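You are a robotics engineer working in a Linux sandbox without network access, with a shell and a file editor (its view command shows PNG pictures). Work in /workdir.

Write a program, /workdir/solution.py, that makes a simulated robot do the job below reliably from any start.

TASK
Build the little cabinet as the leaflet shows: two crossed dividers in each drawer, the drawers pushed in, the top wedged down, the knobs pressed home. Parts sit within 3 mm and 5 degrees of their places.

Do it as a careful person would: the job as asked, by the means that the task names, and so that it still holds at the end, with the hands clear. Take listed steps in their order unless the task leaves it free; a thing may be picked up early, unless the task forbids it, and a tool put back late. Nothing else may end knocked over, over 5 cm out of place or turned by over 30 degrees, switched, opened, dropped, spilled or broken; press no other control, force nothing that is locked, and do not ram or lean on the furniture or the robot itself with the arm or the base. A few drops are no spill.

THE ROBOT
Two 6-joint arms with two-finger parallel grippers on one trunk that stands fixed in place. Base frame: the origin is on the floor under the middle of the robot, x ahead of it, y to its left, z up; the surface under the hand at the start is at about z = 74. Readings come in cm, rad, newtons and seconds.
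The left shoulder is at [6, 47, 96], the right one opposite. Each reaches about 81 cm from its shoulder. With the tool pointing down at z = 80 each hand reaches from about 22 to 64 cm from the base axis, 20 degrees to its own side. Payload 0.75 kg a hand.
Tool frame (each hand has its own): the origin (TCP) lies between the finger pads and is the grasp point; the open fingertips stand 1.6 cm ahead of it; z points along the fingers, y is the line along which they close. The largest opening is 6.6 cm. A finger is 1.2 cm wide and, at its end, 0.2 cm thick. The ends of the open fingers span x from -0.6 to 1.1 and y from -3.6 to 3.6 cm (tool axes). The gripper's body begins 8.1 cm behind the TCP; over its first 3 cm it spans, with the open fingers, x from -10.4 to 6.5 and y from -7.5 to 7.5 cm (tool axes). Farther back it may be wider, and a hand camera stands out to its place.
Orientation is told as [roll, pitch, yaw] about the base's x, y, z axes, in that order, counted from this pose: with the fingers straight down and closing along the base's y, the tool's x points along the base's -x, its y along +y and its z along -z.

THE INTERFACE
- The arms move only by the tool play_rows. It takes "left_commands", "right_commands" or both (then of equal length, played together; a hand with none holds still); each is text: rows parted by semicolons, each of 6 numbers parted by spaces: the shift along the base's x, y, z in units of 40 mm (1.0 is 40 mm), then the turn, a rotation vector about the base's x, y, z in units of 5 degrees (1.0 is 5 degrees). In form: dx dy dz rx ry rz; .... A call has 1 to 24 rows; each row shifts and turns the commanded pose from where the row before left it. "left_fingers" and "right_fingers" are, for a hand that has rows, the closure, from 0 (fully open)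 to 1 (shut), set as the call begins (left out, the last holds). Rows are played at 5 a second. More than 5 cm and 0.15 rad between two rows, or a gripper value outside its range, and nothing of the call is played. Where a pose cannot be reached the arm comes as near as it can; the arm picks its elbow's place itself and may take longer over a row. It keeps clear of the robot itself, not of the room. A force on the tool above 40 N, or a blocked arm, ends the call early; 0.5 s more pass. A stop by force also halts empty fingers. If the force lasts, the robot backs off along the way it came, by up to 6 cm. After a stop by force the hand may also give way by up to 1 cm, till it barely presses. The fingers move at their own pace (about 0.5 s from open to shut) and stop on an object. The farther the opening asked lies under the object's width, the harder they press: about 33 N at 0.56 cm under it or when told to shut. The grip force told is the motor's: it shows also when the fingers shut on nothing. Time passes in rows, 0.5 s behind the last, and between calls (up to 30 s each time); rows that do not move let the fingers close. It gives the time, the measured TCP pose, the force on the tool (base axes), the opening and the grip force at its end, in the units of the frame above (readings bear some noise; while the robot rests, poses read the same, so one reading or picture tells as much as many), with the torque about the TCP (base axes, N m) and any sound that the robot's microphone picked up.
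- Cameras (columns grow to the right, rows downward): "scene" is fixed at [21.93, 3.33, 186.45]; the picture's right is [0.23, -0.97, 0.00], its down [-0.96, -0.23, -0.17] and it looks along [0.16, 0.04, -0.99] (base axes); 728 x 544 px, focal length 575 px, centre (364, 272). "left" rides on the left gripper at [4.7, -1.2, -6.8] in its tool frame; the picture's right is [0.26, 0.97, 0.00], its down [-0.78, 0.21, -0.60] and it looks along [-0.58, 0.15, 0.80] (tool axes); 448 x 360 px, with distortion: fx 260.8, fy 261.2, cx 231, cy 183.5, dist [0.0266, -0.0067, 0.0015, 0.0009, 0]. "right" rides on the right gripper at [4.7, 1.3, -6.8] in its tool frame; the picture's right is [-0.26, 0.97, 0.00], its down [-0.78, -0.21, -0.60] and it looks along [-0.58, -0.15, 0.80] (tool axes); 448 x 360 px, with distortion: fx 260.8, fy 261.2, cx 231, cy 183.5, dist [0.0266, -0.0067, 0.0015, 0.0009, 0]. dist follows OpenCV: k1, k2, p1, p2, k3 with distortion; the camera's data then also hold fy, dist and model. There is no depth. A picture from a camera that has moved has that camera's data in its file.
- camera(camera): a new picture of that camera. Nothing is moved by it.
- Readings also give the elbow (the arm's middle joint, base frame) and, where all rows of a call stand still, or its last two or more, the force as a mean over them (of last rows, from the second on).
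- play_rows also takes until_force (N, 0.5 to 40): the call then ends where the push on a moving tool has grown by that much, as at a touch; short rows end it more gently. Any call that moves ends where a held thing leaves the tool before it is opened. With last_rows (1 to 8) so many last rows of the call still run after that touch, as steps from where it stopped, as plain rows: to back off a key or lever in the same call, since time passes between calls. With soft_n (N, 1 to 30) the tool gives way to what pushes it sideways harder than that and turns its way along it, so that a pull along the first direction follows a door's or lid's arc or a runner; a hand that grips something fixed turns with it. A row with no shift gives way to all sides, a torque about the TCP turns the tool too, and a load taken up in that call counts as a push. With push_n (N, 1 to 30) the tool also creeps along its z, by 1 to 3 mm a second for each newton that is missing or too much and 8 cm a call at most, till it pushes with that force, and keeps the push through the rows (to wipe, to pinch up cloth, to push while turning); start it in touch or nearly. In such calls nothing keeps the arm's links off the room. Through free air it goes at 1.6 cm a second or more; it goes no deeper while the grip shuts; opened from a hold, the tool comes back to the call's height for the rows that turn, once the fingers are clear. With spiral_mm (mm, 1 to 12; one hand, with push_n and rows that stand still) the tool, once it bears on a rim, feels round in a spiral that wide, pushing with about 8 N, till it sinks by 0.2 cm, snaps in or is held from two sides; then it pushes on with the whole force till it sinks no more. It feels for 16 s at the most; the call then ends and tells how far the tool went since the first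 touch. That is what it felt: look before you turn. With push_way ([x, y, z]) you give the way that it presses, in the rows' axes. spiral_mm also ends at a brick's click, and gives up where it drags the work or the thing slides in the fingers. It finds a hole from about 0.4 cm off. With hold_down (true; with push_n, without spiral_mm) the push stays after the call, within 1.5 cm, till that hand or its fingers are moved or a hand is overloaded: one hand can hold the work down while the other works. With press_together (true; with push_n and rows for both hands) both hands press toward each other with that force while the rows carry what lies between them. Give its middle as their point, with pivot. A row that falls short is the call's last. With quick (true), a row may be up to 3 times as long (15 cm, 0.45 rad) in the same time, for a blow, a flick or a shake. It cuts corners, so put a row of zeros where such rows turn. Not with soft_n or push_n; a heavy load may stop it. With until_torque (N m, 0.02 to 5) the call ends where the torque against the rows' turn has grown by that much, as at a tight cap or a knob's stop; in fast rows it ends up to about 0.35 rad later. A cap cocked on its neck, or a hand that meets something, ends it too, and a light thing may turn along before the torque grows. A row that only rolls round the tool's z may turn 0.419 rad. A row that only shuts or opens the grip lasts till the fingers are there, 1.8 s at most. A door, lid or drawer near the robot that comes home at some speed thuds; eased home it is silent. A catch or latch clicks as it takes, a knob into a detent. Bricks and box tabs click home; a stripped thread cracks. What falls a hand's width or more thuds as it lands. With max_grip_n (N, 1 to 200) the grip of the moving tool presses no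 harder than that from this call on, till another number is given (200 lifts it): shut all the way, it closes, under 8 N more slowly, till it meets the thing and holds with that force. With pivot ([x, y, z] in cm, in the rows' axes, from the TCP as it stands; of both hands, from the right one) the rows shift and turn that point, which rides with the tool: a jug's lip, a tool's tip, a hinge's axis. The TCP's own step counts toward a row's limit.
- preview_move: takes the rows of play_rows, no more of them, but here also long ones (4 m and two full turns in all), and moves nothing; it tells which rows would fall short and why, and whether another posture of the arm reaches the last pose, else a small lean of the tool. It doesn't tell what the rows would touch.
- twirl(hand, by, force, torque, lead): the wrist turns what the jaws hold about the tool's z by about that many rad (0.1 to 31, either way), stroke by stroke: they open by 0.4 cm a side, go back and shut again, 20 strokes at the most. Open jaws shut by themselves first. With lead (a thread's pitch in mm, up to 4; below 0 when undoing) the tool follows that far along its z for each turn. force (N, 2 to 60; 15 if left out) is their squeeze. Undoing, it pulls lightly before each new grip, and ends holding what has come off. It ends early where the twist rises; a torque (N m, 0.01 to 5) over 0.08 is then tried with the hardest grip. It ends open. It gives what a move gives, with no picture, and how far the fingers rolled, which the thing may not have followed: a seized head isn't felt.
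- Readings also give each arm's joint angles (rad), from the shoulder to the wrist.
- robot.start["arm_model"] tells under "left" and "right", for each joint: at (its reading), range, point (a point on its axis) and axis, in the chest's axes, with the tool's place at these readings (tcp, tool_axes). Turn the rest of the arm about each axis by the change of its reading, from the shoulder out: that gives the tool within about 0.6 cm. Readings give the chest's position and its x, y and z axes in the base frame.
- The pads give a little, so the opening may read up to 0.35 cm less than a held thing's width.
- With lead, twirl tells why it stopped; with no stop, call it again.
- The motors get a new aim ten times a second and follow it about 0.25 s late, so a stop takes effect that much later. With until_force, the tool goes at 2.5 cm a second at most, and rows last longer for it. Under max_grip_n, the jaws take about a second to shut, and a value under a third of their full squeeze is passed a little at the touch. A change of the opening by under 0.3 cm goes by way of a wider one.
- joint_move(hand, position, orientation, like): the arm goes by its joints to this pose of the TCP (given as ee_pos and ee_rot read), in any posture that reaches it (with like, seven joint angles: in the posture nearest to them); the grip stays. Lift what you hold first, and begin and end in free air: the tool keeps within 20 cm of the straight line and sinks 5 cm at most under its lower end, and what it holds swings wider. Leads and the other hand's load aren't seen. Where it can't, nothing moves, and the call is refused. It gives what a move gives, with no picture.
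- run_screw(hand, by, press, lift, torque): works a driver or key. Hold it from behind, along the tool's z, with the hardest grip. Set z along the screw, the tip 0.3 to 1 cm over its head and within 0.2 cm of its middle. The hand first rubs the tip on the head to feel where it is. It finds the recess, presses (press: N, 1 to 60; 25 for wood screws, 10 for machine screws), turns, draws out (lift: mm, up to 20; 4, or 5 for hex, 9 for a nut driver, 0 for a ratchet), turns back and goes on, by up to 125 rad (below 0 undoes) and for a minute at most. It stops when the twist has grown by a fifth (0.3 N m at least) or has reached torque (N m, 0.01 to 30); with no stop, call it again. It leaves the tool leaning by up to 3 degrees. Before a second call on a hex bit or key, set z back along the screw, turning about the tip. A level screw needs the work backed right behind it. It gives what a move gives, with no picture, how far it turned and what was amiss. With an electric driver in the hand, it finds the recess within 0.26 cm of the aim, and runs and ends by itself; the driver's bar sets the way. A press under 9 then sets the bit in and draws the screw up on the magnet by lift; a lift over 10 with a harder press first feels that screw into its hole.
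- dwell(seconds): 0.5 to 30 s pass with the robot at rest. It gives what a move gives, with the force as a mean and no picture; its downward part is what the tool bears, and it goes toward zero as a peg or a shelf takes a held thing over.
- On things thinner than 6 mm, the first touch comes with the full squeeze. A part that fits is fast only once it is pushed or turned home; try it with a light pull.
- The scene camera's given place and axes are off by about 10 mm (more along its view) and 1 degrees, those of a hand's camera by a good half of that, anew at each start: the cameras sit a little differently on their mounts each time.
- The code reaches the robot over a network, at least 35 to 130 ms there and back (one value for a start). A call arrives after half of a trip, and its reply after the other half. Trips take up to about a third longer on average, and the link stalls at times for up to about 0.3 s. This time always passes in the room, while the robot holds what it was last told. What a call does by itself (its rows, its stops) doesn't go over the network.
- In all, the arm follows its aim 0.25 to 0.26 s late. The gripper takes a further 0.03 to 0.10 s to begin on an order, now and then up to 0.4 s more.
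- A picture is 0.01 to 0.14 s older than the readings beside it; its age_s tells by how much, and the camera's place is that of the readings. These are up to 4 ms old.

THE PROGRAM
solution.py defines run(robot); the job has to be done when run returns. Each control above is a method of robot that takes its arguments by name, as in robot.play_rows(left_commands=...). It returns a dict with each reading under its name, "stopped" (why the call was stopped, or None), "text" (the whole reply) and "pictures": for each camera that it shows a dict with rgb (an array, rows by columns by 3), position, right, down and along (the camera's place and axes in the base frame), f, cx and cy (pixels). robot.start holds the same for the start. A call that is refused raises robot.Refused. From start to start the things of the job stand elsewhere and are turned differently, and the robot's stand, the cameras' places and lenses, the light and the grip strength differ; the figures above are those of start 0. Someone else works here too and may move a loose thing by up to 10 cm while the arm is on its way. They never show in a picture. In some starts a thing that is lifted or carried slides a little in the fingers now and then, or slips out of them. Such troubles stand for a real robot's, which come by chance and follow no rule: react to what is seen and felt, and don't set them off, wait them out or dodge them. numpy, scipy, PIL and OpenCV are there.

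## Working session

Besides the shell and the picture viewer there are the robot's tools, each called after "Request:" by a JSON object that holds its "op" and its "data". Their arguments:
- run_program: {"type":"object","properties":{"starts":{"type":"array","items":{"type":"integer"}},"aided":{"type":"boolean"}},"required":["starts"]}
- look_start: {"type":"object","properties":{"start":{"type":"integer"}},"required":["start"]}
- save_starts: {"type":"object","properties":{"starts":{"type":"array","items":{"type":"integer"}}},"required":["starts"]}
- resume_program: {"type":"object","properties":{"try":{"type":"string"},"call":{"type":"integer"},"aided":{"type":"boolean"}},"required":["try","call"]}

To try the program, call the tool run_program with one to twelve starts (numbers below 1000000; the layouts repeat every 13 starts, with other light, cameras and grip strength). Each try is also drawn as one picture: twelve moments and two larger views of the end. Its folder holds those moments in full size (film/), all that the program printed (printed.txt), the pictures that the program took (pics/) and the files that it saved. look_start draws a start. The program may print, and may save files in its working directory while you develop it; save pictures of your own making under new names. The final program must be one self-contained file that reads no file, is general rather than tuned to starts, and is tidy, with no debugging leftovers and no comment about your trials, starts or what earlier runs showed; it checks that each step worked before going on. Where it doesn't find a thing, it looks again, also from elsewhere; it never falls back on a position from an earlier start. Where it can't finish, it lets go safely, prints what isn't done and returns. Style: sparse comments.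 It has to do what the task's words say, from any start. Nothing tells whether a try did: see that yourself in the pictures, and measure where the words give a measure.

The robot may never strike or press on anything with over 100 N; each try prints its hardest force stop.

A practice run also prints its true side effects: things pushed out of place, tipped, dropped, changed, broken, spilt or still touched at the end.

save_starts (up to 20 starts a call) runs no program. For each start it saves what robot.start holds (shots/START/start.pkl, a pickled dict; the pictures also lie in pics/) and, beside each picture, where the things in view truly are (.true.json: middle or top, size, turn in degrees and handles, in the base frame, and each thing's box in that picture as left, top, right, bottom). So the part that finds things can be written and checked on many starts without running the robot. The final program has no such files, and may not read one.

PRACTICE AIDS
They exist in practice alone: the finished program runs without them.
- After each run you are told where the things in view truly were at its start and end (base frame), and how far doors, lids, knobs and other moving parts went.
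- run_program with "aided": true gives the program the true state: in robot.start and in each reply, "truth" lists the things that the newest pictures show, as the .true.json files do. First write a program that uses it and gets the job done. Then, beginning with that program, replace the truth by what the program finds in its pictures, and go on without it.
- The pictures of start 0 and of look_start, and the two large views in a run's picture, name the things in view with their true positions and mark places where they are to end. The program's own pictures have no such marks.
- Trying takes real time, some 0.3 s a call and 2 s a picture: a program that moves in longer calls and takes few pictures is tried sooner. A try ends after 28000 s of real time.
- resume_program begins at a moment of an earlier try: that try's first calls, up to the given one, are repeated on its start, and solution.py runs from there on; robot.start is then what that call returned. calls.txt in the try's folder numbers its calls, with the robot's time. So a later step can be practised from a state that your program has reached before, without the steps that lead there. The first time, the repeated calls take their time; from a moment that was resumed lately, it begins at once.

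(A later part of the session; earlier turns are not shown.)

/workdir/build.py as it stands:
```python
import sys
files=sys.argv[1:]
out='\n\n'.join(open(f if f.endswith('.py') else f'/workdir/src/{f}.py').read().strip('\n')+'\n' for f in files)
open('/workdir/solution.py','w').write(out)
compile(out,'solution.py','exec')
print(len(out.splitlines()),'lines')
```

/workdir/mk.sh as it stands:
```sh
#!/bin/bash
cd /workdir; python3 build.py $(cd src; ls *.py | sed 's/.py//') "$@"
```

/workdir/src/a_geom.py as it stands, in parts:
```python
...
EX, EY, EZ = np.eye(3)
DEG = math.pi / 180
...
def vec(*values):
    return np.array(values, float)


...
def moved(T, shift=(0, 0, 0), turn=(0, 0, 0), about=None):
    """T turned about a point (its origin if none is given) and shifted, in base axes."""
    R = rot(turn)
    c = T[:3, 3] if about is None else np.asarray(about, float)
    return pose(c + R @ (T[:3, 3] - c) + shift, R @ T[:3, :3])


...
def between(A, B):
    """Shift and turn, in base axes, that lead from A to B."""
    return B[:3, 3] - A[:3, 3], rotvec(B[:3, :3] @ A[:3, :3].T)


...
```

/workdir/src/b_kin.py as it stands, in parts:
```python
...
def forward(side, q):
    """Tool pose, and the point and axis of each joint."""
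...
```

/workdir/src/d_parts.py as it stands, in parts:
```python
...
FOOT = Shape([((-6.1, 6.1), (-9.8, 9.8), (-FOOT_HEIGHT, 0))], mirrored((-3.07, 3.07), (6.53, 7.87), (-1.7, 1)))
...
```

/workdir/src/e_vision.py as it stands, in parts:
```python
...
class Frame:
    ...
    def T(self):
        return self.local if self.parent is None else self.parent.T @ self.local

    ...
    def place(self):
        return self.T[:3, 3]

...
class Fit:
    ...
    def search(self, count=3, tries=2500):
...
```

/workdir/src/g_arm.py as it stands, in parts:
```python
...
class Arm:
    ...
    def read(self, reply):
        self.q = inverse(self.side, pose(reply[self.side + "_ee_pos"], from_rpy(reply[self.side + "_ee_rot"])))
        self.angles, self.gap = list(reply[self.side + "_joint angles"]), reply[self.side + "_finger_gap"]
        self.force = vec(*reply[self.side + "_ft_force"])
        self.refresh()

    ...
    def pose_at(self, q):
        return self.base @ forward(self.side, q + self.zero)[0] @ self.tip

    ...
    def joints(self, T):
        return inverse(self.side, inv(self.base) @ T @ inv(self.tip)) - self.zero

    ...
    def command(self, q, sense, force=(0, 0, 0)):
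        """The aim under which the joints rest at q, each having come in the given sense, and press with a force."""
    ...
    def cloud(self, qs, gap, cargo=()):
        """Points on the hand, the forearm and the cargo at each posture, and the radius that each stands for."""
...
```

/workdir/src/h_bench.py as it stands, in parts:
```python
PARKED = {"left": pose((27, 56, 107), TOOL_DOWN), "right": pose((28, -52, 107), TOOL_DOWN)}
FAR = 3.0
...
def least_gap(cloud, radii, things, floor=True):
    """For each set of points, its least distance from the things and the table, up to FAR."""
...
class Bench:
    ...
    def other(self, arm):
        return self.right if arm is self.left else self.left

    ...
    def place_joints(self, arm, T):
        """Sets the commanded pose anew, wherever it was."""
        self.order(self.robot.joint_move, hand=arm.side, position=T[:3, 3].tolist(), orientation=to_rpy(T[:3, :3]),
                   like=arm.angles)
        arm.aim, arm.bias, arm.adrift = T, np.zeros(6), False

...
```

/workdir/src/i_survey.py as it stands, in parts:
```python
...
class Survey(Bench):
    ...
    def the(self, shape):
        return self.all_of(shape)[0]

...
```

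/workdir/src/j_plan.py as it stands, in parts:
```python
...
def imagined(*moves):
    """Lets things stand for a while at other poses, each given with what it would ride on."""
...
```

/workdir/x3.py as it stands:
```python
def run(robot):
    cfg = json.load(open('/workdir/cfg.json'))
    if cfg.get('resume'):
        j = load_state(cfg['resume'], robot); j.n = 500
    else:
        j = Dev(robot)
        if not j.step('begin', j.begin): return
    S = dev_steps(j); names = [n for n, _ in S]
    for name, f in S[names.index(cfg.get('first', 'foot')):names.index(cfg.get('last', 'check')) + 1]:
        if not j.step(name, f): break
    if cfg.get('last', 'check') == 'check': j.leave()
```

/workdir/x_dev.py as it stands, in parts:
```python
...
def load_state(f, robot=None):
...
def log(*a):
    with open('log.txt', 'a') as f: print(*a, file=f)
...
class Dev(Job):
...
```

```bash
cd /workdir; ./mk.sh x_dev.py x3.py; cat > t37.py <<'EOF'
exec(open('/workdir/dev.py').read())
import re,glob
for d in sorted(glob.glob('runs/036_*')+glob.glob('runs/035_*')):
    L=open(d+'/log.txt').read().splitlines();k=None
    for i,l in enumerate(L):
        m=re.search(r' look (\d+)',l)
        if m:k=int(m.group(1))
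        if 'BEAR' in l:
            steps=0;end=''
            for l2 in L[i+1:i+14]:
                if 'blocked' in l2: end='BLOCKED';break
                if 'snap' in l2: end='snap';break
                if 'bear F' in l2: steps+=1
                else: break
            j=load_state(f'{d}/k{k:03d}.pkl');arm=j.left if 'left' in l else j.right;o=j.other(arm);way=j.the(FOOT).T[:3,0]*np.sign(j.the(FOOT).T[0,0])
            st=float(l.split()[-1]);f=np.linspace(5,min(24,1.05*st),8)[min(steps,7)]
            qa=arm.q if arm.held else arm.joints(moved(arm.tool.T,1.5*way));qo=o.joints(moved(o.tool.T,-1.5*EZ))
            def gap(a,qa,b,qb):
                with b.imagined(qb): return least_gap(*a.cloud([qa],a.gap),b.body,False)[0]
            ca,co=arm.command(qa,0,f*way),o.command(qo,0,-23*EZ-0.4*f*way)
            import builtins
            g=dict(globals());FAR=12
            print(d[5:],k,arm.side,'F %.0f'%f,'real %.1f  cmd-cmd %.1f  cmdA-realO %.1f realA-cmdO %.1f'%(gap(arm,qa,o,qo),gap(arm,ca,o,co),gap(arm,ca,o,qo),gap(arm,qa,o,co)),end)
EOF
python3 t37.py
```

```text
2680 lines
035_start2 511 right F 17 real 3.0  cmd-cmd 0.0  cmdA-realO 1.0 realA-cmdO 0.0 
035_start2 514 left F 24 real 2.0  cmd-cmd -1.0  cmdA-realO 0.0 realA-cmdO 0.0 snap
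035_start2 527 right F 17 real 4.0  cmd-cmd 0.0  cmdA-realO 2.0 realA-cmdO 1.0 
035_start2 531 left F 24 real 2.0  cmd-cmd -1.0  cmdA-realO 0.0 realA-cmdO -1.0 snap
035_start2 553 right F 17 real 2.0  cmd-cmd -2.0  cmdA-realO -1.0 realA-cmdO 0.0 
035_start2 556 left F 19 real 1.0  cmd-cmd -2.0  cmdA-realO 0.0 realA-cmdO -1.0 BLOCKED
035_start2 561 left F 19 real 2.0  cmd-cmd -1.0  cmdA-realO 0.0 realA-cmdO 0.0 snap
036_start1 195 right F 18 real 3.0  cmd-cmd 0.0  cmdA-realO 1.0 realA-cmdO 0.0 
036_start1 198 left F 21 real 5.0  cmd-cmd 0.0  cmdA-realO 3.0 realA-cmdO 3.0 snap
036_start1 213 right F 10 real 1.0  cmd-cmd -1.0  cmdA-realO 0.0 realA-cmdO 0.0 BLOCKED
036_start1 244 right F 17 real 2.0  cmd-cmd -1.0  cmdA-realO 0.0 realA-cmdO 0.0 
036_start1 247 left F 19 real 4.0  cmd-cmd 0.0  cmdA-realO 2.0 realA-cmdO 1.0 snap
036_start1 261 right F 18 real 2.0  cmd-cmd -1.0  cmdA-realO 0.0 realA-cmdO 0.0 
036_start1 265 left F 21 real 2.0  cmd-cmd -1.0  cmdA-realO 0.0 realA-cmdO 0.0 snap
036_start12 280 left F 24 real 2.0  cmd-cmd -1.0  cmdA-realO 0.0 realA-cmdO -1.0 
036_start12 283 left F 24 real 2.0  cmd-cmd -1.0  cmdA-realO 0.0 realA-cmdO -1.0 snap
036_start12 289 left F 16 real 2.0  cmd-cmd -1.0  cmdA-realO 0.0 realA-cmdO -1.0 snap
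036_start12 302 right F 14 real 4.0  cmd-cmd 1.0  cmdA-realO 2.0 realA-cmdO 2.0 
036_start12 306 left F 21 real 1.0  cmd-cmd -1.0  cmdA-realO 0.0 realA-cmdO -1.0 snap
036_start12 319 right F 14 real 2.0  cmd-cmd 0.0  cmdA-realO 0.0 realA-cmdO 1.0 
036_start12 323 left F 21 real 1.0  cmd-cmd -1.0  cmdA-realO 0.0 realA-cmdO -1.0 snap
036_start6 227 right F 21 real 2.0  cmd-cmd -1.0  cmdA-realO 0.0 realA-cmdO 0.0 
036_start6 230 left F 22 real 4.0  cmd-cmd 0.0  cmdA-realO 0.0 realA-cmdO 2.0 snap
036_start6 243 right F 21 real 2.0  cmd-cmd -1.0  cmdA-realO 0.0 realA-cmdO 0.0 snap
036_start6 257 right F 21 real 2.0  cmd-cmd 0.0  cmdA-realO 0.0 realA-cmdO 0.0 snap
036_start8 206 right F 21 real 2.0  cmd-cmd -1.0  cmdA-realO 0.0 realA-cmdO 0.0 snap
036_start8 219 right F 16 real 1.0  cmd-cmd -1.0  cmdA-realO 0.0 realA-cmdO 0.0 BLOCKED
```

```bash
cd /workdir; sed -i 's/FAR=12$/FAR=12.0/' t37.py; python3 t37.py | sort -k9 -n | cut -c1-110; grep -n 'PALM\b.*=\|LIMB.*=\|FINGERS.*=' -A6 src/d_parts.py | head -40
```

```text
035_start2 553 right F 17 real 2.2  cmd-cmd -2.4  cmdA-realO -1.8 realA-cmdO 0.1 
035_start2 556 left F 19 real 1.7  cmd-cmd -2.0  cmdA-realO 0.5 realA-cmdO -1.1 BLOCKED
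036_start12 323 left F 21 real 1.7  cmd-cmd -1.9  cmdA-realO 0.8 realA-cmdO -1.1 snap
036_start12 306 left F 21 real 1.7  cmd-cmd -1.8  cmdA-realO 0.3 realA-cmdO -2.0 snap
036_start6 243 right F 21 real 2.9  cmd-cmd -1.8  cmdA-realO -0.7 realA-cmdO -0.8 snap
036_start8 206 right F 21 real 2.8  cmd-cmd -1.8  cmdA-realO -0.8 realA-cmdO -0.5 snap
035_start2 531 left F 24 real 2.1  cmd-cmd -1.7  cmdA-realO -0.1 realA-cmdO -1.4 snap
036_start12 280 left F 24 real 2.8  cmd-cmd -1.7  cmdA-realO 0.1 realA-cmdO -1.4 
036_start12 283 left F 24 real 2.7  cmd-cmd -1.7  cmdA-realO 0.6 realA-cmdO -1.1 snap
036_start1 244 right F 17 real 2.1  cmd-cmd -1.6  cmdA-realO -0.9 realA-cmdO 0.1 
036_start1 261 right F 18 real 2.1  cmd-cmd -1.6  cmdA-realO -0.8 realA-cmdO 0.4 
036_start1 265 left F 21 real 2.1  cmd-cmd -1.4  cmdA-realO -0.3 realA-cmdO -0.1 snap
036_start6 227 right F 21 real 2.9  cmd-cmd -1.4  cmdA-realO -0.6 realA-cmdO -0.1 
035_start2 561 left F 19 real 2.2  cmd-cmd -1.2  cmdA-realO -0.7 realA-cmdO -0.6 snap
036_start8 219 right F 16 real 1.8  cmd-cmd -1.2  cmdA-realO -0.4 realA-cmdO 0.3 BLOCKED
035_start2 514 left F 24 real 2.9  cmd-cmd -1.1  cmdA-realO 0.3 realA-cmdO -0.5 snap
036_start1 213 right F 10 real 1.9  cmd-cmd -1.1  cmdA-realO -0.7 realA-cmdO 0.8 BLOCKED
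036_start12 289 left F 16 real 2.5  cmd-cmd -1.1  cmdA-realO 1.0 realA-cmdO -1.4 snap
036_start12 319 right F 14 real 2.9  cmd-cmd -0.9  cmdA-realO 0.0 realA-cmdO 1.1 
036_start6 257 right F 21 real 2.9  cmd-cmd -0.9  cmdA-realO 0.0 realA-cmdO -0.3 snap
035_start2 511 right F 17 real 3.3  cmd-cmd -0.6  cmdA-realO 1.5 realA-cmdO 0.3 
036_start6 230 left F 22 real 4.9  cmd-cmd -0.6  cmdA-realO 0.1 realA-cmdO 2.4 snap
036_start1 195 right F 18 real 3.5  cmd-cmd -0.4  cmdA-realO 1.5 realA-cmdO 0.4 
036_start1 247 left F 19 real 4.7  cmd-cmd 0.2  cmdA-realO 2.6 realA-cmdO 1.8 snap
036_start1 198 left F 21 real 5.9  cmd-cmd 0.5  cmdA-realO 3.4 realA-cmdO 3.2 snap
035_start2 527 right F 17 real 4.7  cmd-cmd 0.7  cmdA-realO 2.2 realA-cmdO 1.8 
036_start12 302 right F 14 real 4.3  cmd-cmd 1.5  cmdA-realO 2.0 realA-cmdO 2.1 
74:FINGERS = {sign: finger_shape(sign) for sign in (1, -1)}
75:PALM = Shape(pieces=[box_corners((-3.3, 1.9), (-7.5, 7.5), (-10.5, -7.6)), box_corners((-3.6, 1.6), (-3, 3), (-22, -10)),
76-                     box_corners((-10.4, -3), (-2.4, 2.4), (-15.5, -8.1)), box_corners((1.9, 6.5), (-2.6, 2.6), (-10, -6.4))])
77:LIMB = Shape([((-3, 3), (-3.5, 3.5), (-2, 32))])
78-STAND = Shape([((-20, 18), (-70, 70), (60, 83.5)), ((-30, -14), (-70, 70), (60, 150))]
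79-              + mirrored((-4, 16.5), (36.5, 57.5), (60, 86)) + mirrored((-1, 13), (40, 54), (60, 100)))
80-
81-
82-def resting(shape, turn=(0, 0, 0)):
83-    """The pose in which a shape, so turned, rests on the table with its middle over the origin."""
```

```bash
cd /workdir; cat >> t37.py <<'EOF'
            C=globals().setdefault('C',[]);C.append((d[5:]+' '+str(k)+' '+end,arm.side,[[forward(arm.side,arm.command(qa,0,F*way))[0] for F in (0,4,8,12,16,20,24)],[forward(o.side,o.command(qo,0,(-23*EZ-0.4*F*way)*(F>0)))[0] for F in (0,4,8,12,16,20,24)]],f))
pickle.dump(C,open('v/cases.pkl','wb'))
EOF
python3 t37.py >/dev/null; cat > x5.py <<'EOF'
def run(robot):
    j = Dev(robot)
    for arm in j.arms: j.place_joints(arm, PARKED[arm.side])
    for tag, side, (A, O), f in pickle.load(open('/workdir/v/cases.pkl', 'rb')):
        rows = {}
        for s, Ts in ((side, A), ('left' if side == 'right' else 'right', O)):
            at = PARKED[s]; R = []
            for T in [moved(Ts[0], vec(0, 12 * (1 if s == 'left' else -1), 6))] + Ts:
                sh, tu = between(at, T); at = T; R.append(' '.join('%.4f' % v for v in (*(sh / 4), *(tu / DEG / 5))))
            rows[s + '_commands'] = ';'.join(R)
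        try: r = robot.preview_move(**rows); log(tag, side, 'F%.0f' % f, '::', r['text'].replace('\n', ' | ')[:420] if isinstance(r, dict) else r)
        except robot.Refused as e: log(tag, 'refused', e)
EOF
./mk.sh x_dev.py x5.py
```

```text
2681 lines
```

Request:
{"op": "run_program", "data": {"starts": [8]}}

```text
start 8: the program ran to its end; ended at 6 s after 29 calls; force stops 0; side effects: none; picture: runs/038_start8/film.png
truly, at the start (base frame, cm): cabinet foot middle [49.1, 0.2, 75.1], turned 176.0 degrees; cabinet side middle [46.3, -12.9, 83.7], turned -90.0 degrees; cabinet side middle [46.3, -19.1, 83.7], turned -90.0 degrees; cabinet back middle [46.3, -24.7, 81.0], turned 0.0 degrees; cabinet top middle [30.5, -20.1, 76.0], turned -91.0 degrees; tusk wedge middle [40.0, -44.0, 74.6], turned 98.0 degrees; tusk wedge middle [24.2, -45.2, 74.6], turned -65.0 degrees; drawer box middle [26.9, 21.7, 75.8], turned -100.0 degrees; long divider middle [25.6, 39.0, 76.1], turned -90.0 degrees; short divider middle [30.0, 39.0, 76.1], turned -90.0 degrees; drawer box middle [41.1, 22.3, 75.8], turned -98.0 degrees; long divider middle [34.6, 39.0, 76.1], turned -90.0 degrees; short divider middle [39.0, 39.0, 76.1], turned -90.0 degrees; drawer box middle [54.2, 17.5, 75.8], turned -96.0 degrees; long divider middle [43.6, 39.0, 76.1], turned -90.0 degrees; short divider middle [48.0, 39.0, 76.1], turned -90.0 degrees
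truly, at the end (base frame, cm): cabinet foot middle [49.1, 0.2, 75.1], turned 176.0 degrees; cabinet side middle [46.3, -12.9, 83.7], turned -90.0 degrees; cabinet side middle [46.3, -19.1, 83.7], turned -90.0 degrees; cabinet back middle [46.3, -24.7, 81.0], turned 0.0 degrees; cabinet top middle [30.5, -20.1, 76.0], turned -91.0 degrees; tusk wedge middle [40.0, -44.0, 74.6], turned 98.0 degrees; tusk wedge middle [24.2, -45.2, 74.6], turned -65.0 degrees; drawer box middle [26.9, 21.7, 75.8], turned -100.0 degrees; long divider middle [25.6, 39.0, 76.1], turned -90.0 degrees; short divider middle [30.0, 39.0, 76.1], turned -90.0 degrees; drawer box middle [41.1, 22.3, 75.8], turned -98.0 degrees; long divider middle [34.6, 39.0, 76.1], turned -90.0 degrees; short divider middle [39.0, 39.0, 76.1], turned -90.0 degrees; drawer box middle [54.2, 17.5, 75.8], turned -96.0 degrees; long divider middle [43.6, 39.0, 76.1], turned -90.0 degrees; short divider middle [48.0, 39.0, 76.1], turned -90.0 degrees
```

```bash
cd /workdir; cut -c1-330 runs/038_start8/log.txt
```

```text
035_start2 511  right F17 :: every row is in reach
035_start2 514 snap left F24 :: every row is in reach
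035_start2 527  right F17 :: right hand would fall short: row 1, 2, 3, 4, 5, 6, 7, 8 (row 1: the arm can't take that pose from this posture; short by 14.9 cm and 0.384 rad; another posture of the arm reaches the last pose)
035_start2 531 snap left F24 :: every row is in reach
035_start2 553  right F17 :: right hand would fall short: row 1, 2, 3, 4, 5, 6, 7, 8 (row 1: joint 6 at its end (1 is at the shoulder); short by 17.9 cm and 1.1 rad; another posture of the arm reaches the last pose)
035_start2 556 BLOCKED left F19 :: left hand would fall short: row 1, 2, 3, 4, 5, 6, 7, 8 (row 1: joint 6 at its end (1 is at the shoulder); short by 10.6 cm and 0.646 rad; another posture of the arm reaches the last pose)
035_start2 561 snap left F19 :: every row is in reach
036_start1 195  right F18 :: left hand would fall short: row 8 (row 8: the arm would meet the other arm; short by 0.5 cm and 0.017 rad; another posture of the arm reaches the last pose) | right hand would fall short: row 7, 8 (row 7: the arm would meet the other arm; short by 0.8 cm and 0.017 rad; another posture of the arm reac
036_start1 198 snap left F21 :: left hand would fall short: row 1, 2, 3, 4, 5, 6, 7, 8 (row 1: joint 6 at its end (1 is at the shoulder); short by 12.5 cm and 0.454 rad; another posture of the arm reaches the last pose)
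036_start1 213 BLOCKED right F10 :: left hand would fall short: row 5 (row 5: the arm would meet the other arm; short by 0.5 cm and 0.017 rad; another posture of the arm reaches the last pose) | right hand would fall short: row 5 (row 5: the arm would meet the other arm; short by 1.1 cm and 0.017 rad; another posture of the arm 
036_start1 244  right F17 :: every row is in reach
036_start1 247 snap left F19 :: left hand would fall short: row 1, 2, 3, 4, 5, 6, 7, 8 (row 1: joint 6 at its end (1 is at the shoulder); short by 9.9 cm and 0.367 rad; another posture of the arm reaches the last pose)
036_start1 261  right F18 :: left hand would fall short: row 7 (row 7: the arm would meet the other arm; short by 0.4 cm and 0.017 rad; another posture of the arm reaches the last pose) | right hand would fall short: row 7 (row 7: the arm would meet the other arm; short by 1.3 cm and 0.017 rad; another posture of the arm reaches
036_start1 265 snap left F21 :: every row is in reach
036_start12 280  left F24 :: right hand would fall short: row 1, 2, 3, 4, 5, 6, 7, 8 (row 1: joint 6 at its end (1 is at the shoulder); short by 6.3 cm and 0.349 rad; another posture of the arm reaches the last pose)
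036_start12 283 snap left F24 :: right hand would fall short: row 1, 2, 3, 4, 5, 6, 7, 8 (row 1: joint 6 at its end (1 is at the shoulder); short by 6.3 cm and 0.349 rad; another posture of the arm reaches the last pose)
036_start12 289 snap left F16 :: every row is in reach
036_start12 302  right F14 :: right hand would fall short: row 1, 2, 3, 4, 5, 6, 7, 8 (row 1: the arm can't take that pose from this posture; short by 16.2 cm and 0.384 rad; another posture of the arm reaches the last pose)
036_start12 306 snap left F21 :: left hand would fall short: row 1, 2, 3, 4, 5, 6, 7, 8 (row 1: joint 6 at its end (1 is at the shoulder); short by 7.3 cm and 0.401 rad; another posture of the arm reaches the last pose)
036_start12 319  right F14 :: every row is in reach
036_start12 323 snap left F21 :: left hand would fall short: row 1, 2, 3, 4, 5, 6, 7, 8 (row 1: joint 6 at its end (1 is at the shoulder); short by 7.8 cm and 0.593 rad; another posture of the arm reaches the last pose)
036_start6 227  right F21 :: every row is in reach
036_start6 230 snap left F22 :: every row is in reach
036_start6 243 snap right F21 :: every row is in reach
036_start6 257 snap right F21 :: every row is in reach
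036_start8 206 snap right F21 :: every row is in reach
036_start8 219 BLOCKED right F16 :: right hand would fall short: row 1, 2, 3, 4, 5, 6, 7, 8 (row 1: joint 6 at its end (1 is at the shoulder); short by 12.6 cm and 0.768 rad; another posture of the arm reaches the last pose)
```

```bash
cd /workdir; grep -v ' lag ' runs/036_start0/log.txt | awk '/===== foot/{p=1} /===== sideL/{p=0} /===== div1l/{p=1} p' | cut -c1-200 | grep -v 'look [0-9]*[LR]* [0-9.]*s $' | awk '!/===== div1s/{if(!q)print} /===== div1s/{q=1} /===== div2l/{q=0;print}' | head -64
```

```text
   82 c30   ===== foot
   82 c31    look 13S 0.2s 
   82 c31   SITE [46. 10.] 0 22s
  110 c33    look 14L 0.2s drawer 0.83(0.5) top 0.84(0.6) foot 0.79(0.7)
  110 c33   GRASP knob left cost 0.50 lean 15 short 0.0 tip [-0.82 -0.14 -0.  ] z [ 0.97 -0.26 -0.  ] x [-0.26 -0.97 -0.  ]
  131 c38     closed gap 2.05 grip 33.1 off mm [ 0.01  0.   -0.43]
  132 c40      in hand mm [ 0.14  0.05 -0.71] deg [0.1  0.05 0.02] gap 2.05 knob 
  136 c42      in hand mm [ 0.43 -0.06 -1.29] deg [0.1  0.02 0.04] gap 2.05 knob 
  143 c48    look 19L 0.2s drawer 0.73(0.4) knob 0.90(0.8)
  143 c48   GRASP foot left cost 1.44 lean 0 short 0.0 tip [ 0.    8.83 -1.3 ] z [ 0.  0. -1.] x [-1.  0.  0.]
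  153 c55     closed gap 1.93 grip 32.9 off mm [-1.09 -0.   -0.49]
  154 c57    look 21L 0.1s foot 0.81(1.0)
  154 c57      in hand mm [-1.19  0.18 -0.65] deg [-0.85 -0.1  -0.15] gap 1.93 foot 
  156 c58   RECOVER False the foot is not held [0.0, 6.6]
   !! 59 stopped in row 1 (left hand): the held thing left the tool; the commanded pose is now the measured one []
  157 c59   RECOVER True a move failed: stopped in row 1 (left hand): the held thing left the tool; the commanded pose is now the measured one [0.0, 6.6]
  163 c63    look 22S 1.4s drawer 0.93(0.8) drawer 0.90(0.8) drawer 0.86(0.8) top 0.89(0.7) foot 0.87(33.2) panel_ra 0.79(0.7) left_sid 0.80(0.7) right_si 0.78(0.7) back 0.97(0.7) divider_ 0.91(0.9) l
  163 c63   SITE [47. 10.] 0 25s
  163 c63   GRASP foot left cost 1.29 lean 0 short 0.0 tip [ 0.    8.83 -1.3 ] z [ 0.  0. -1.] x [-1.  0.  0.]
  198 c67     closed gap 1.92 grip 33.0 off mm [-0.37 -0.   -0.01]
  200 c69    look 24L 0.1s foot 0.84(1.0)
  200 c69      in hand mm [-0.32  0.19  0.03] deg [-0.78  0.45 -0.05] gap 1.92 foot 
  201 c71      in hand mm [-0.3   0.21 -0.04] deg [-0.91  0.42 -0.03] gap 1.92 foot 
  209 c78    look 26L 0.3s drawer 0.72(0.5) drawer 0.70(0.5) foot 0.72(1.4)
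  490 c289  ===== div1l
  490 c290   look 83S 0.1s 
  490 c290  GRASP long divider left cost 0.76 lean 0 short 0.0 tip [0.  1.5 1.4] z [ 0.  0. -1.] x [ 0. -1.  0.]
  496 c292   look 84L 0.1s foot 0.40(0.0) left_sid 0.42(0.0)
  499 c294    closed gap 0.45 grip 32.7 off mm [ 0.38  0.   -0.59]
  500 c296   look 85L 0.1s long_div 0.77(0.7)
  500 c296     in hand mm [ 0.04  0.18 -0.11] deg [ 0.58 -0.34  0.28] gap 0.45 long divider 
   !! 297 stopped in row 11 (left hand): the held thing left the tool; the commanded pose is now the measured one []
  504 c297  RECOVER False a move failed: stopped in row 11 (left hand): the held thing left the tool; the commanded pose is now the measured one [0.0, 6.6]
  516 c303   look 86S 0.5s divider_ 0.90(0.4) long_div 0.94(0.4) short_di 0.96(0.4) long_div 0.76(25.4) short_di 0.96(0.4)
  516 c303  GRASP long divider left cost 0.83 lean 0 short 0.0 tip [0.  1.5 1.4] z [ 0.  0. -1.] x [ 0. -1.  0.]
  522 c305   look 87L 0.2s long_div 0.55(1.2) short_di 0.59(0.6)
  525 c307    closed gap 0.49 grip 32.4 off mm [ 0.56  0.   -0.  ]
  526 c309   look 88L 0.3s long_div 0.17(0.0)
  526 c309     in hand mm [ 0.47 -0.05  0.18] deg [-0.13  0.21  0.11] gap 0.49 long divider 
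  536 c312   look 89L 0.2s short_di 0.01(0.0)
  536 c312     in hand mm [0.46 0.21 0.48] deg [ 0.52 -0.05  0.15] gap 0.49 long divider 
  538 c314   look 90L 0.1s long_div 0.84(0.6) short_di 0.00(0.0)
  545 c317   look 91R 0.1s long_div 0.79(1.5)
  548 c322   look 92LR 0.6s divider_ 0.48(0.0) short_di 0.29(0.0)
  550 c325   look 93LR 0.6s divider_ 0.47(0.0) short_di 0.44(0.0)
  589 c359  ===== div2l
  589 c360   look 104S 0.1s 
  589 c360  RECOVER False no grip brings the long divider to its place [1.58, 6.6]
  602 c364   look 105S 0.1s 
  602 c364  RECOVER True no grip brings the long divider to its place [1.58, 6.6]
  602 c365   look 106S 0.1s 
  602 c365  RECOVER False no grip brings the long divider to its place [1.58, 6.6]
  602 c366   look 107S 0.2s 
  602 c366  RECOVER True no grip brings the long divider to its place [1.58, 6.6]
  602 c367   look 108S 0.1s 
  602 c367  RECOVER False no grip brings the long divider to its place [1.58, 6.6]
  602 c368   look 109S 0.1s 
  602 c368  TROUBLE no grip brings the long divider to its place [1.58, 6.6]
```

```bash
cd /workdir; cat show.py; grep -v ' lag ' runs/036_start5/log.txt | awk '/===== wedge-1/{p=1} p' | cut -c1-200 | head -14
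```

```text
import sys,cv2,numpy as np,glob
d=sys.argv[1];cols=int(sys.argv[2]);ims=[]
for n in sys.argv[3:]:
    fs=sorted(glob.glob(f'{d}/o{int(n):03d}*.jpg')) if n.isdigit() else sorted(glob.glob(f'{d}/{n}'))
    for f in fs: ims.append(cv2.resize(cv2.imread(f),(627,504)))
while len(ims)%cols: ims.append(ims[0]*0)
cv2.imwrite('/workdir/v/a.png',np.vstack([np.hstack(ims[i:i+cols]) for i in range(0,len(ims),cols)]))
  919 c627  ===== wedge-1
  919 c628   look 180S 0.1s 
  919 c628  RECOVER False no grip brings the wedge to its place [0.0, 6.57]
  935 c633   look 181S 0.2s drawer 0.31(0.1)
  940 c635   look 182R 0.0s 
  940 c635   look 183R 0.0s 
  940 c635  RECOVER True no grip brings the wedge to its place [0.0, 6.57]
  946 c637   look 184S 0.2s drawer 0.31(0.0)
  951 c639   look 185R 0.1s 
  951 c639   look 186R 0.0s 
  951 c639  RECOVER False no grip brings the wedge to its place [0.0, 6.57]
  958 c641   look 187S 0.2s drawer 0.31(0.0)
  963 c643   look 188R 0.0s 
  963 c643   look 189R 0.0s 
```

```bash
cd /workdir; python3 - <<'EOF'
import cv2,numpy as np
def g(d,n):
    import glob
    return cv2.resize(cv2.imread(sorted(glob.glob(f'runs/{d}/o{n:03d}*.jpg'))[0]),(627,504))
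a=cv2.imread('runs/036_start0/o086a.jpg');a=cv2.resize(a[180:460,120:468],(627,504))
cv2.imwrite('v/a.png',np.vstack([np.hstack([a,g('036_start0',87),g('036_start0',88)]),np.hstack([g('036_start0',21),g('036_start5',181),g('036_start5',182)])]))
EOF
```

```text
(no output)
```

View /workdir/v/a.png

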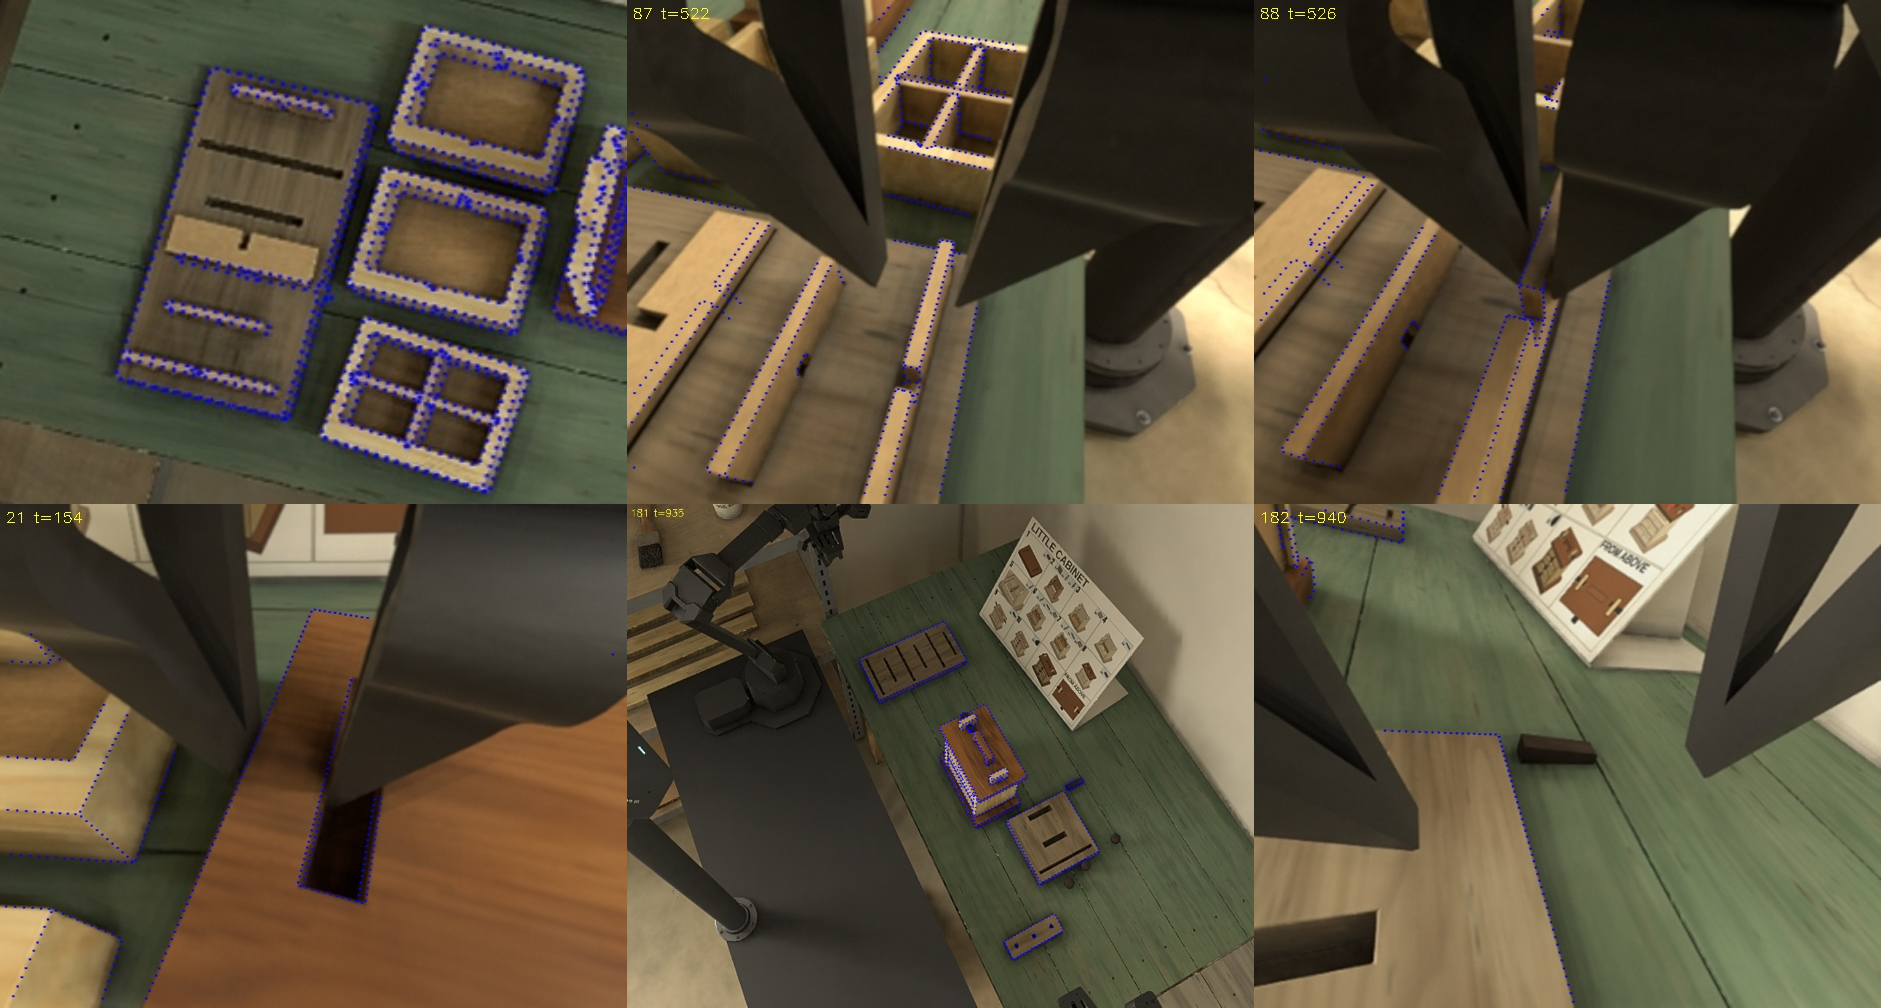

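```bash
cd /workdir; for d in runs/0[0-3]*; do [ -f $d/log.txt ] && { n=$(grep -c GRASP $d/log.txt); s=$(grep -a 'left the tool\|SLIPPED\|SLID' $d/log.txt | grep -v RECOVER | cut -c1-125); [ -n "$s" ] && { echo "$d grasps $n"; echo "$s"; }; }; done 2>/dev/null | grep -v 'knob' | head -70; grep -v ' lag ' runs/036_start1/log.txt | awk '/===== drawer0/{p=1} /===== drawer1/{p=0} p' | cut -c1-170 | head -12
```

```text
runs/015_start2 grasps 7
  285 c152     in hand SLID mm [-1.08  0.21  1.86] deg [-0.09 -2.69  0.45] gap 0.49 short divider
runs/015_start8 grasps 4
  193 c108     in hand SLID mm [-1.71 -0.67  3.06] deg [-0.63 -0.18  0.11] gap 0.53 back
  206 c112     in hand SLID mm [-1.64 -0.76  3.39] deg [-0.39 -0.06 -0.05] gap 0.53 back
runs/017_start2 grasps 14
  340 c216     in hand SLID mm [-0.4   0.35  1.91] deg [ 0.09 -2.92  0.62] gap 0.49 short divider
runs/017_start8 grasps 6
  276 c170     in hand SLID mm [ 1.01  0.2  -2.86] deg [-0.07 37.12  0.2 ] gap 0.48 long divider
  321 c209     in hand SLID mm [-1.32  0.38  2.22] deg [ 0.13 -3.19  0.33] gap 0.49 short divider
  342 c232     in hand SLID mm [-0.93  0.29 -3.17] deg [ 0.82 36.27  0.5 ] gap 0.49 short divider
  406 c288     in hand SLID mm [-0.21  0.47 -2.21] deg [ 0.56 33.85  0.06] gap 0.49 short divider
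  467 c344     in hand SLID mm [-2.11  0.62 -2.03] deg [ 1.29 22.04  0.73] gap 0.47 short divider
runs/019_start2 grasps 7
  648 c420     in hand SLID mm [ 3.66  0.26 -2.43] deg [-0.67  3.06 -0.31] gap 1.1 wedge TRUE-bel mm [-3  1  1]* z [77.5, 79.
  664 c432     in hand SLID mm [ 2.81  0.36 -2.39] deg [-0.22  5.89  0.66] gap 1.1 wedge TRUE-bel mm [-2  3  1]* z [76.7, 78.
runs/020_start2 grasps 3
  649 c419     in hand SLID mm [ 5.04  0.26 -3.71] deg [-0.73  5.56 -0.2 ] gap 1.08 wedge TRUE-bel mm [-2  1  1]* z [77.5, 79
runs/021_start2 grasps 2
runs/032_start2 grasps 3
runs/033_start2 grasps 5
runs/035_start2 grasps 5
runs/036_start0 grasps 12
   !! 59 stopped in row 1 (left hand): the held thing left the tool; the commanded pose is now the measured one []
  222 c87      in hand SLID mm [-5.53  0.07  1.45] deg [0.19 0.   0.33] gap 3.91 left side 
   !! 297 stopped in row 11 (left hand): the held thing left the tool; the commanded pose is now the measured one []
runs/036_start1 grasps 23
  532 c344  SLIPPED OUT drawer 0.0
   !! 345 stopped in row 1 (left hand): the held thing left the tool; the commanded pose is now the measured one []
  568 c361     in hand SLID mm [-0.79 -0.4  11.31] deg [ 1.07 -8.31 -0.2 ] gap 1.59 drawer 
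runs/036_start12 grasps 25
  494 c308     in hand SLID mm [-1.82  0.23 -1.25] deg [ 1.06 10.71  0.58] gap 0.48 long divider 
runs/036_start8 grasps 21
  630 c439     in hand SLID mm [-0.11  0.09 13.08] deg [-0.16 -0.35  0.06] gap 1.51 drawer 
  520 c338  ===== drawer0
  520 c339   look 107S 0.1s 
  520 c339  GRASP drawer left cost 2.93 lean 0 short 4.3 tip [-4.05  1.9   1.6 ] z [ 0.  0. -1.] x [ 0. -1.  0.]
  526 c341   look 108L 0.2s long_div 0.44(0.3)
  530 c343    closed gap 1.55 grip 27.6 off mm [ 0.54 -0.    0.16]
  532 c344  SLIPPED OUT drawer 0.0
   !! 345 stopped in row 1 (left hand): the held thing left the tool; the commanded pose is now the measured one []
  532 c345  RECOVER False a move failed: stopped in row 1 (left hand): the held thing left the tool; the commanded pose is now the measured one [0.0, 6.61]
  546 c351   look 109S 0.4s drawer 0.86(1.5) long_div 0.94(1.3) short_di 0.89(1.4)
  546 c351  GRASP drawer left cost 2.93 lean 0 short 4.3 tip [-4.05  1.9   1.6 ] z [ 0.  0. -1.] x [ 0. -1.  0.]
  556 c354   look 110L 0.1s 
  560 c357    closed gap 1.52 grip 28.1 off mm [-0.06 -0.   -0.32]
```

```bash
cd /workdir; ./mk.sh x_dev.py x3.py; cat > t38.py <<'EOF'
exec(open('/workdir/dev.py').read())
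j=load_state('runs/036_start0/k085.pkl');n=len(j.left.trail);print('at',j.left.tool.place)
j=load_state('runs/036_start0/k086.pkl')
for q in j.left.trail[n:n+6]: print(j.left.pose_at(q)[:3,3].round(1),q.round(2))
print([(t.name,t.place.round(1)) for t in j.things if t.parent is None and 'divider' in t.name])
EOF
python3 t38.py; cat src/d_parts.py | head -60; cat src/f_find.py | head -75
```

```text
2680 lines
at [38.74 42.77 80.03]
[38.7 42.8 80. ] [-0.16  0.29  2.16  0.03  0.68  1.44]
[38.7 42.8 84. ] [-0.16  0.18  2.13  0.03  0.81  1.44]
[39.5 41.5 83.9] [-0.19  0.21  2.09  0.02  0.82  1.1 ]
[('divider rack', array([41. , 44.8, 74. ])), ('long divider', array([39. , 43.2, 74. ]))]
# The kit. Every part's axes are those of the finished cabinet: x from front to back, y to the left, z up.

TABLE = 74.0
FOOT_HEIGHT, SIDE_Y, SIDE_HEIGHT, TENON_DEPTH, TENON_TOP = 2.2, 7.2, 13.0, 1.5, 16.6
RUNNER_TOPS = (0.0, 4.6, 9.2)
GROOVE_X = 4.7
TOP_THICKNESS = 1.2
PEG_LENGTH, KNOB_HEIGHT, HOLE_HEIGHT = 1.05, 1.95, 2.0
KNOB_HEAD = -KNOB_HEIGHT * EX
DRAWER_HALF, DRAWER_HEIGHT, DRAWER_FLOOR, CROSSING_X = 4.85, 3.6, 0.55, 0.35


def mirrored(xs, ys, zs):
    return [(xs, ys, zs), (xs, (-ys[1], -ys[0]), zs)]


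def peg_hole(middle, u, v, count=16):
    turn = np.arange(count + 1) * 2 * math.pi / count
    rim, out = middle + 0.44 * (np.outer(np.cos(turn), u) + np.outer(np.sin(turn), v)), np.cross(u, v)
    return [(a, b, out, out, True) for a, b in zip(rim, rim[1:])]


def side_shape(sign):
    """The left (+1) or right (-1) side, about the middle of the shoulder that stands on the foot."""
    def inward(a, b):
        return -sign * a, -sign * b
    board = (-0.6, 0.6)
    return Shape([((-5.6, 5.6), board, (0, SIDE_HEIGHT)), ((-3, 3), board, (-TENON_DEPTH, 0)),
                  ((-2, 2), board, (0, TENON_TOP))]
                 + [((-5.4, 4.3), inward(0.6, 1.3), (z - 0.8, z)) for z in RUNNER_TOPS[1:]],
                 [((4.32, 5.06), inward(0.1, 1), (-1, 14)), ((-0.67, 0.67), (-1, 1), (14.1, 15.38))], bevel=0.012)


def drawer_shape():
    inside = (DRAWER_FLOOR, 4)
    return Shape([((-DRAWER_HALF, DRAWER_HALF), (-6.5, 6.5), (0, DRAWER_HEIGHT))],
                 [((-3.25, 3.95), (-5.6, 5.6), inside), ((-0.02, 0.72), (-5.9, 5.9), inside),
                  ((-3.55, 4.25), (-0.37, 0.37), inside)],
                 lines=peg_hole(vec(-DRAWER_HALF, 0, HOLE_HEIGHT), EZ, EY), bevel=0.012)


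def finger_shape(sign):
    """One finger, about the place of its tip when the jaws are shut."""
    def at(x, y, z):
        return vec(x, sign * (y + 0.102 * (1.47 - z) + 0.016 * (x - 0.3)), z)
    inner = vec(0, -sign, -0.05)
    lines = [(at(-0.144, 0, 1.47), at(0.837, 0, 1.47), inner, inner, True),
             (at(-0.144, 0, 1.47), at(-2.253, 0, -4.5), inner, inner, True),
             (at(0.216, 0, -0.312), at(-1.1, 0, -4), inner, inner, True),
             (at(0.216, 0, -0.312), at(0.921, 0, -4), inner, inner, True),
             (at(0.834, 0.178, 1.47), at(1.54, 1.3, -2), EX, EX, True)]
    tip = [at(x, y, 1.47) for x in (-0.144, 0.837) for y in (0, 0.178)]
    waist = [at(x, y, -2.4) for x in (-1.51, 1.62) for y in (0, 1.42)]
    root = [at(x, y, -7.6) for x in (-3.3, 2.3) for y in (0, 2.3)]
    return Shape(lines=lines, pieces=[tip + waist, waist + root])


FOOT = Shape([((-6.1, 6.1), (-9.8, 9.8), (-FOOT_HEIGHT, 0))], mirrored((-3.07, 3.07), (6.53, 7.87), (-1.7, 1)))
SIDES = {sign: side_shape(sign) for sign in (1, -1)}
BACK = Shape([((-0.3, 0.3), (-7, 7), (0, 12.9))], bevel=0.015)
CELL = 0.25
FIELD_X, FIELD_Y = np.arange(8, 92, CELL), np.arange(-68, 72, CELL)
FIELD = np.stack(np.meshgrid(FIELD_X, FIELD_Y, indexing="ij"), -1)
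RIM = 44


def from_above(view, z):
    """The picture redrawn on the field's grid at one height, and where it has anything to show."""
    local = apply(inv(view.frame.T), np.dstack([FIELD, np.full(FIELD.shape[:2], z)]))
    pixels = view.lens(local).astype(np.float32)
    shown = (local[..., 2] > 1) & np.all((pixels > 2) & (pixels < view.size - 3), -1)
    return cv2.remap(view.image, pixels[..., 0], pixels[..., 1], cv2.INTER_LINEAR,
                     borderMode=cv2.BORDER_REPLICATE), shown


def cells_of(points):
    return (np.asarray(points)[..., :2] - FIELD[0, 0]) / CELL


def paint(mask, points):
    hull = cv2.convexHull(np.round(cells_of(points)[:, ::-1].clip(-2000, 2000)).astype(np.int32))
    cv2.fillConvexPoly(mask, hull, 1)


def covered(view, things, z):
    """The cells at one height that the things hide from the view."""
    mask, eye = np.zeros(FIELD.shape[:2], np.uint8), view.frame.place
    for thing in things:
        for piece in thing.shape.pieces:
            rays = apply(thing.T, piece) - eye
            paint(mask, eye + rays * ((z - eye[2]) / np.minimum(rays[:, 2], -0.5))[:, None])
    return mask


def disc(radius):
    size = 2 * round(radius / CELL) + 1
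    return cv2.getStructuringElement(cv2.MORPH_ELLIPSE, (size, size))


def peaks(score, count, apart):
    score = score.astype(np.float32)
    for _ in range(count):
        i, j = np.unravel_index(score.argmax(), score.shape)
        yield i, j, float(score[i, j])
        cv2.circle(score, (int(j), int(i)), int(apart), -1e9, -1)


def level_edges(members, count=90):
    """Samples of the upper, level edges of an assembly, and their directions, by height."""
    ends = np.concatenate([apply(m.T, m.shape.ends[m.shape.convex & np.any(
        m.shape.normals @ m.T[2, :3] > 0.9, 1)]) for m in members])
    lengths = np.linalg.norm(ends[:, 1] - ends[:, 0], axis=1)
    marks = (np.arange(count) + 0.5) * lengths.sum() / count
    which = np.searchsorted(np.cumsum(lengths), marks)
    ways = (ends[:, 1] - ends[:, 0])[which] / lengths[which, None]
    points = ends[which, 1] - ways * (np.cumsum(lengths)[which] - marks)[:, None]
    levels = np.round(points[:, 2] * 2)
    return {points[levels == z, 2].mean(): (points[levels == z, :2], ways[levels == z, :2])
            for z in np.unique(levels) if np.sum(levels == z) > 5}


def flat_places(view, members, yaws, count, known=()):
    """Shifts and turns on the table under which an assembly, posed about the origin, matches the picture best."""
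    rows, columns = (n - 2 * RIM for n in FIELD.shape[:2])
    sums = np.zeros((len(yaws), (rows + 1) // 2, (columns + 1) // 2), np.uint16)
    for level, (points, ways) in level_edges(members).items():
        maps = widened(edge_maps(from_above(view, level)[0]), 2)
        maps[:, cv2.dilate(covered(view, list(known) + view.blockers, level), disc(0.5)) > 0] = 60
        for total, yaw in zip(sums, yaws):
            R = rot(EZ * yaw)[:2, :2]
            cells = np.round(points @ R.T / CELL).astype(int).clip(-RIM, RIM) + RIM
            for (i, j), k in zip(cells, direction_index(*(ways @ R.T).T)):
                total += maps[k, i:i + rows:2, j:j + columns:2]
    return [flat(*FIELD[RIM + 2 * i, RIM + 2 * j], 0, yaws[sums[:, i, j].argmax()])
            for i, j, _ in peaks(sums.max(0), count, 5)]
```

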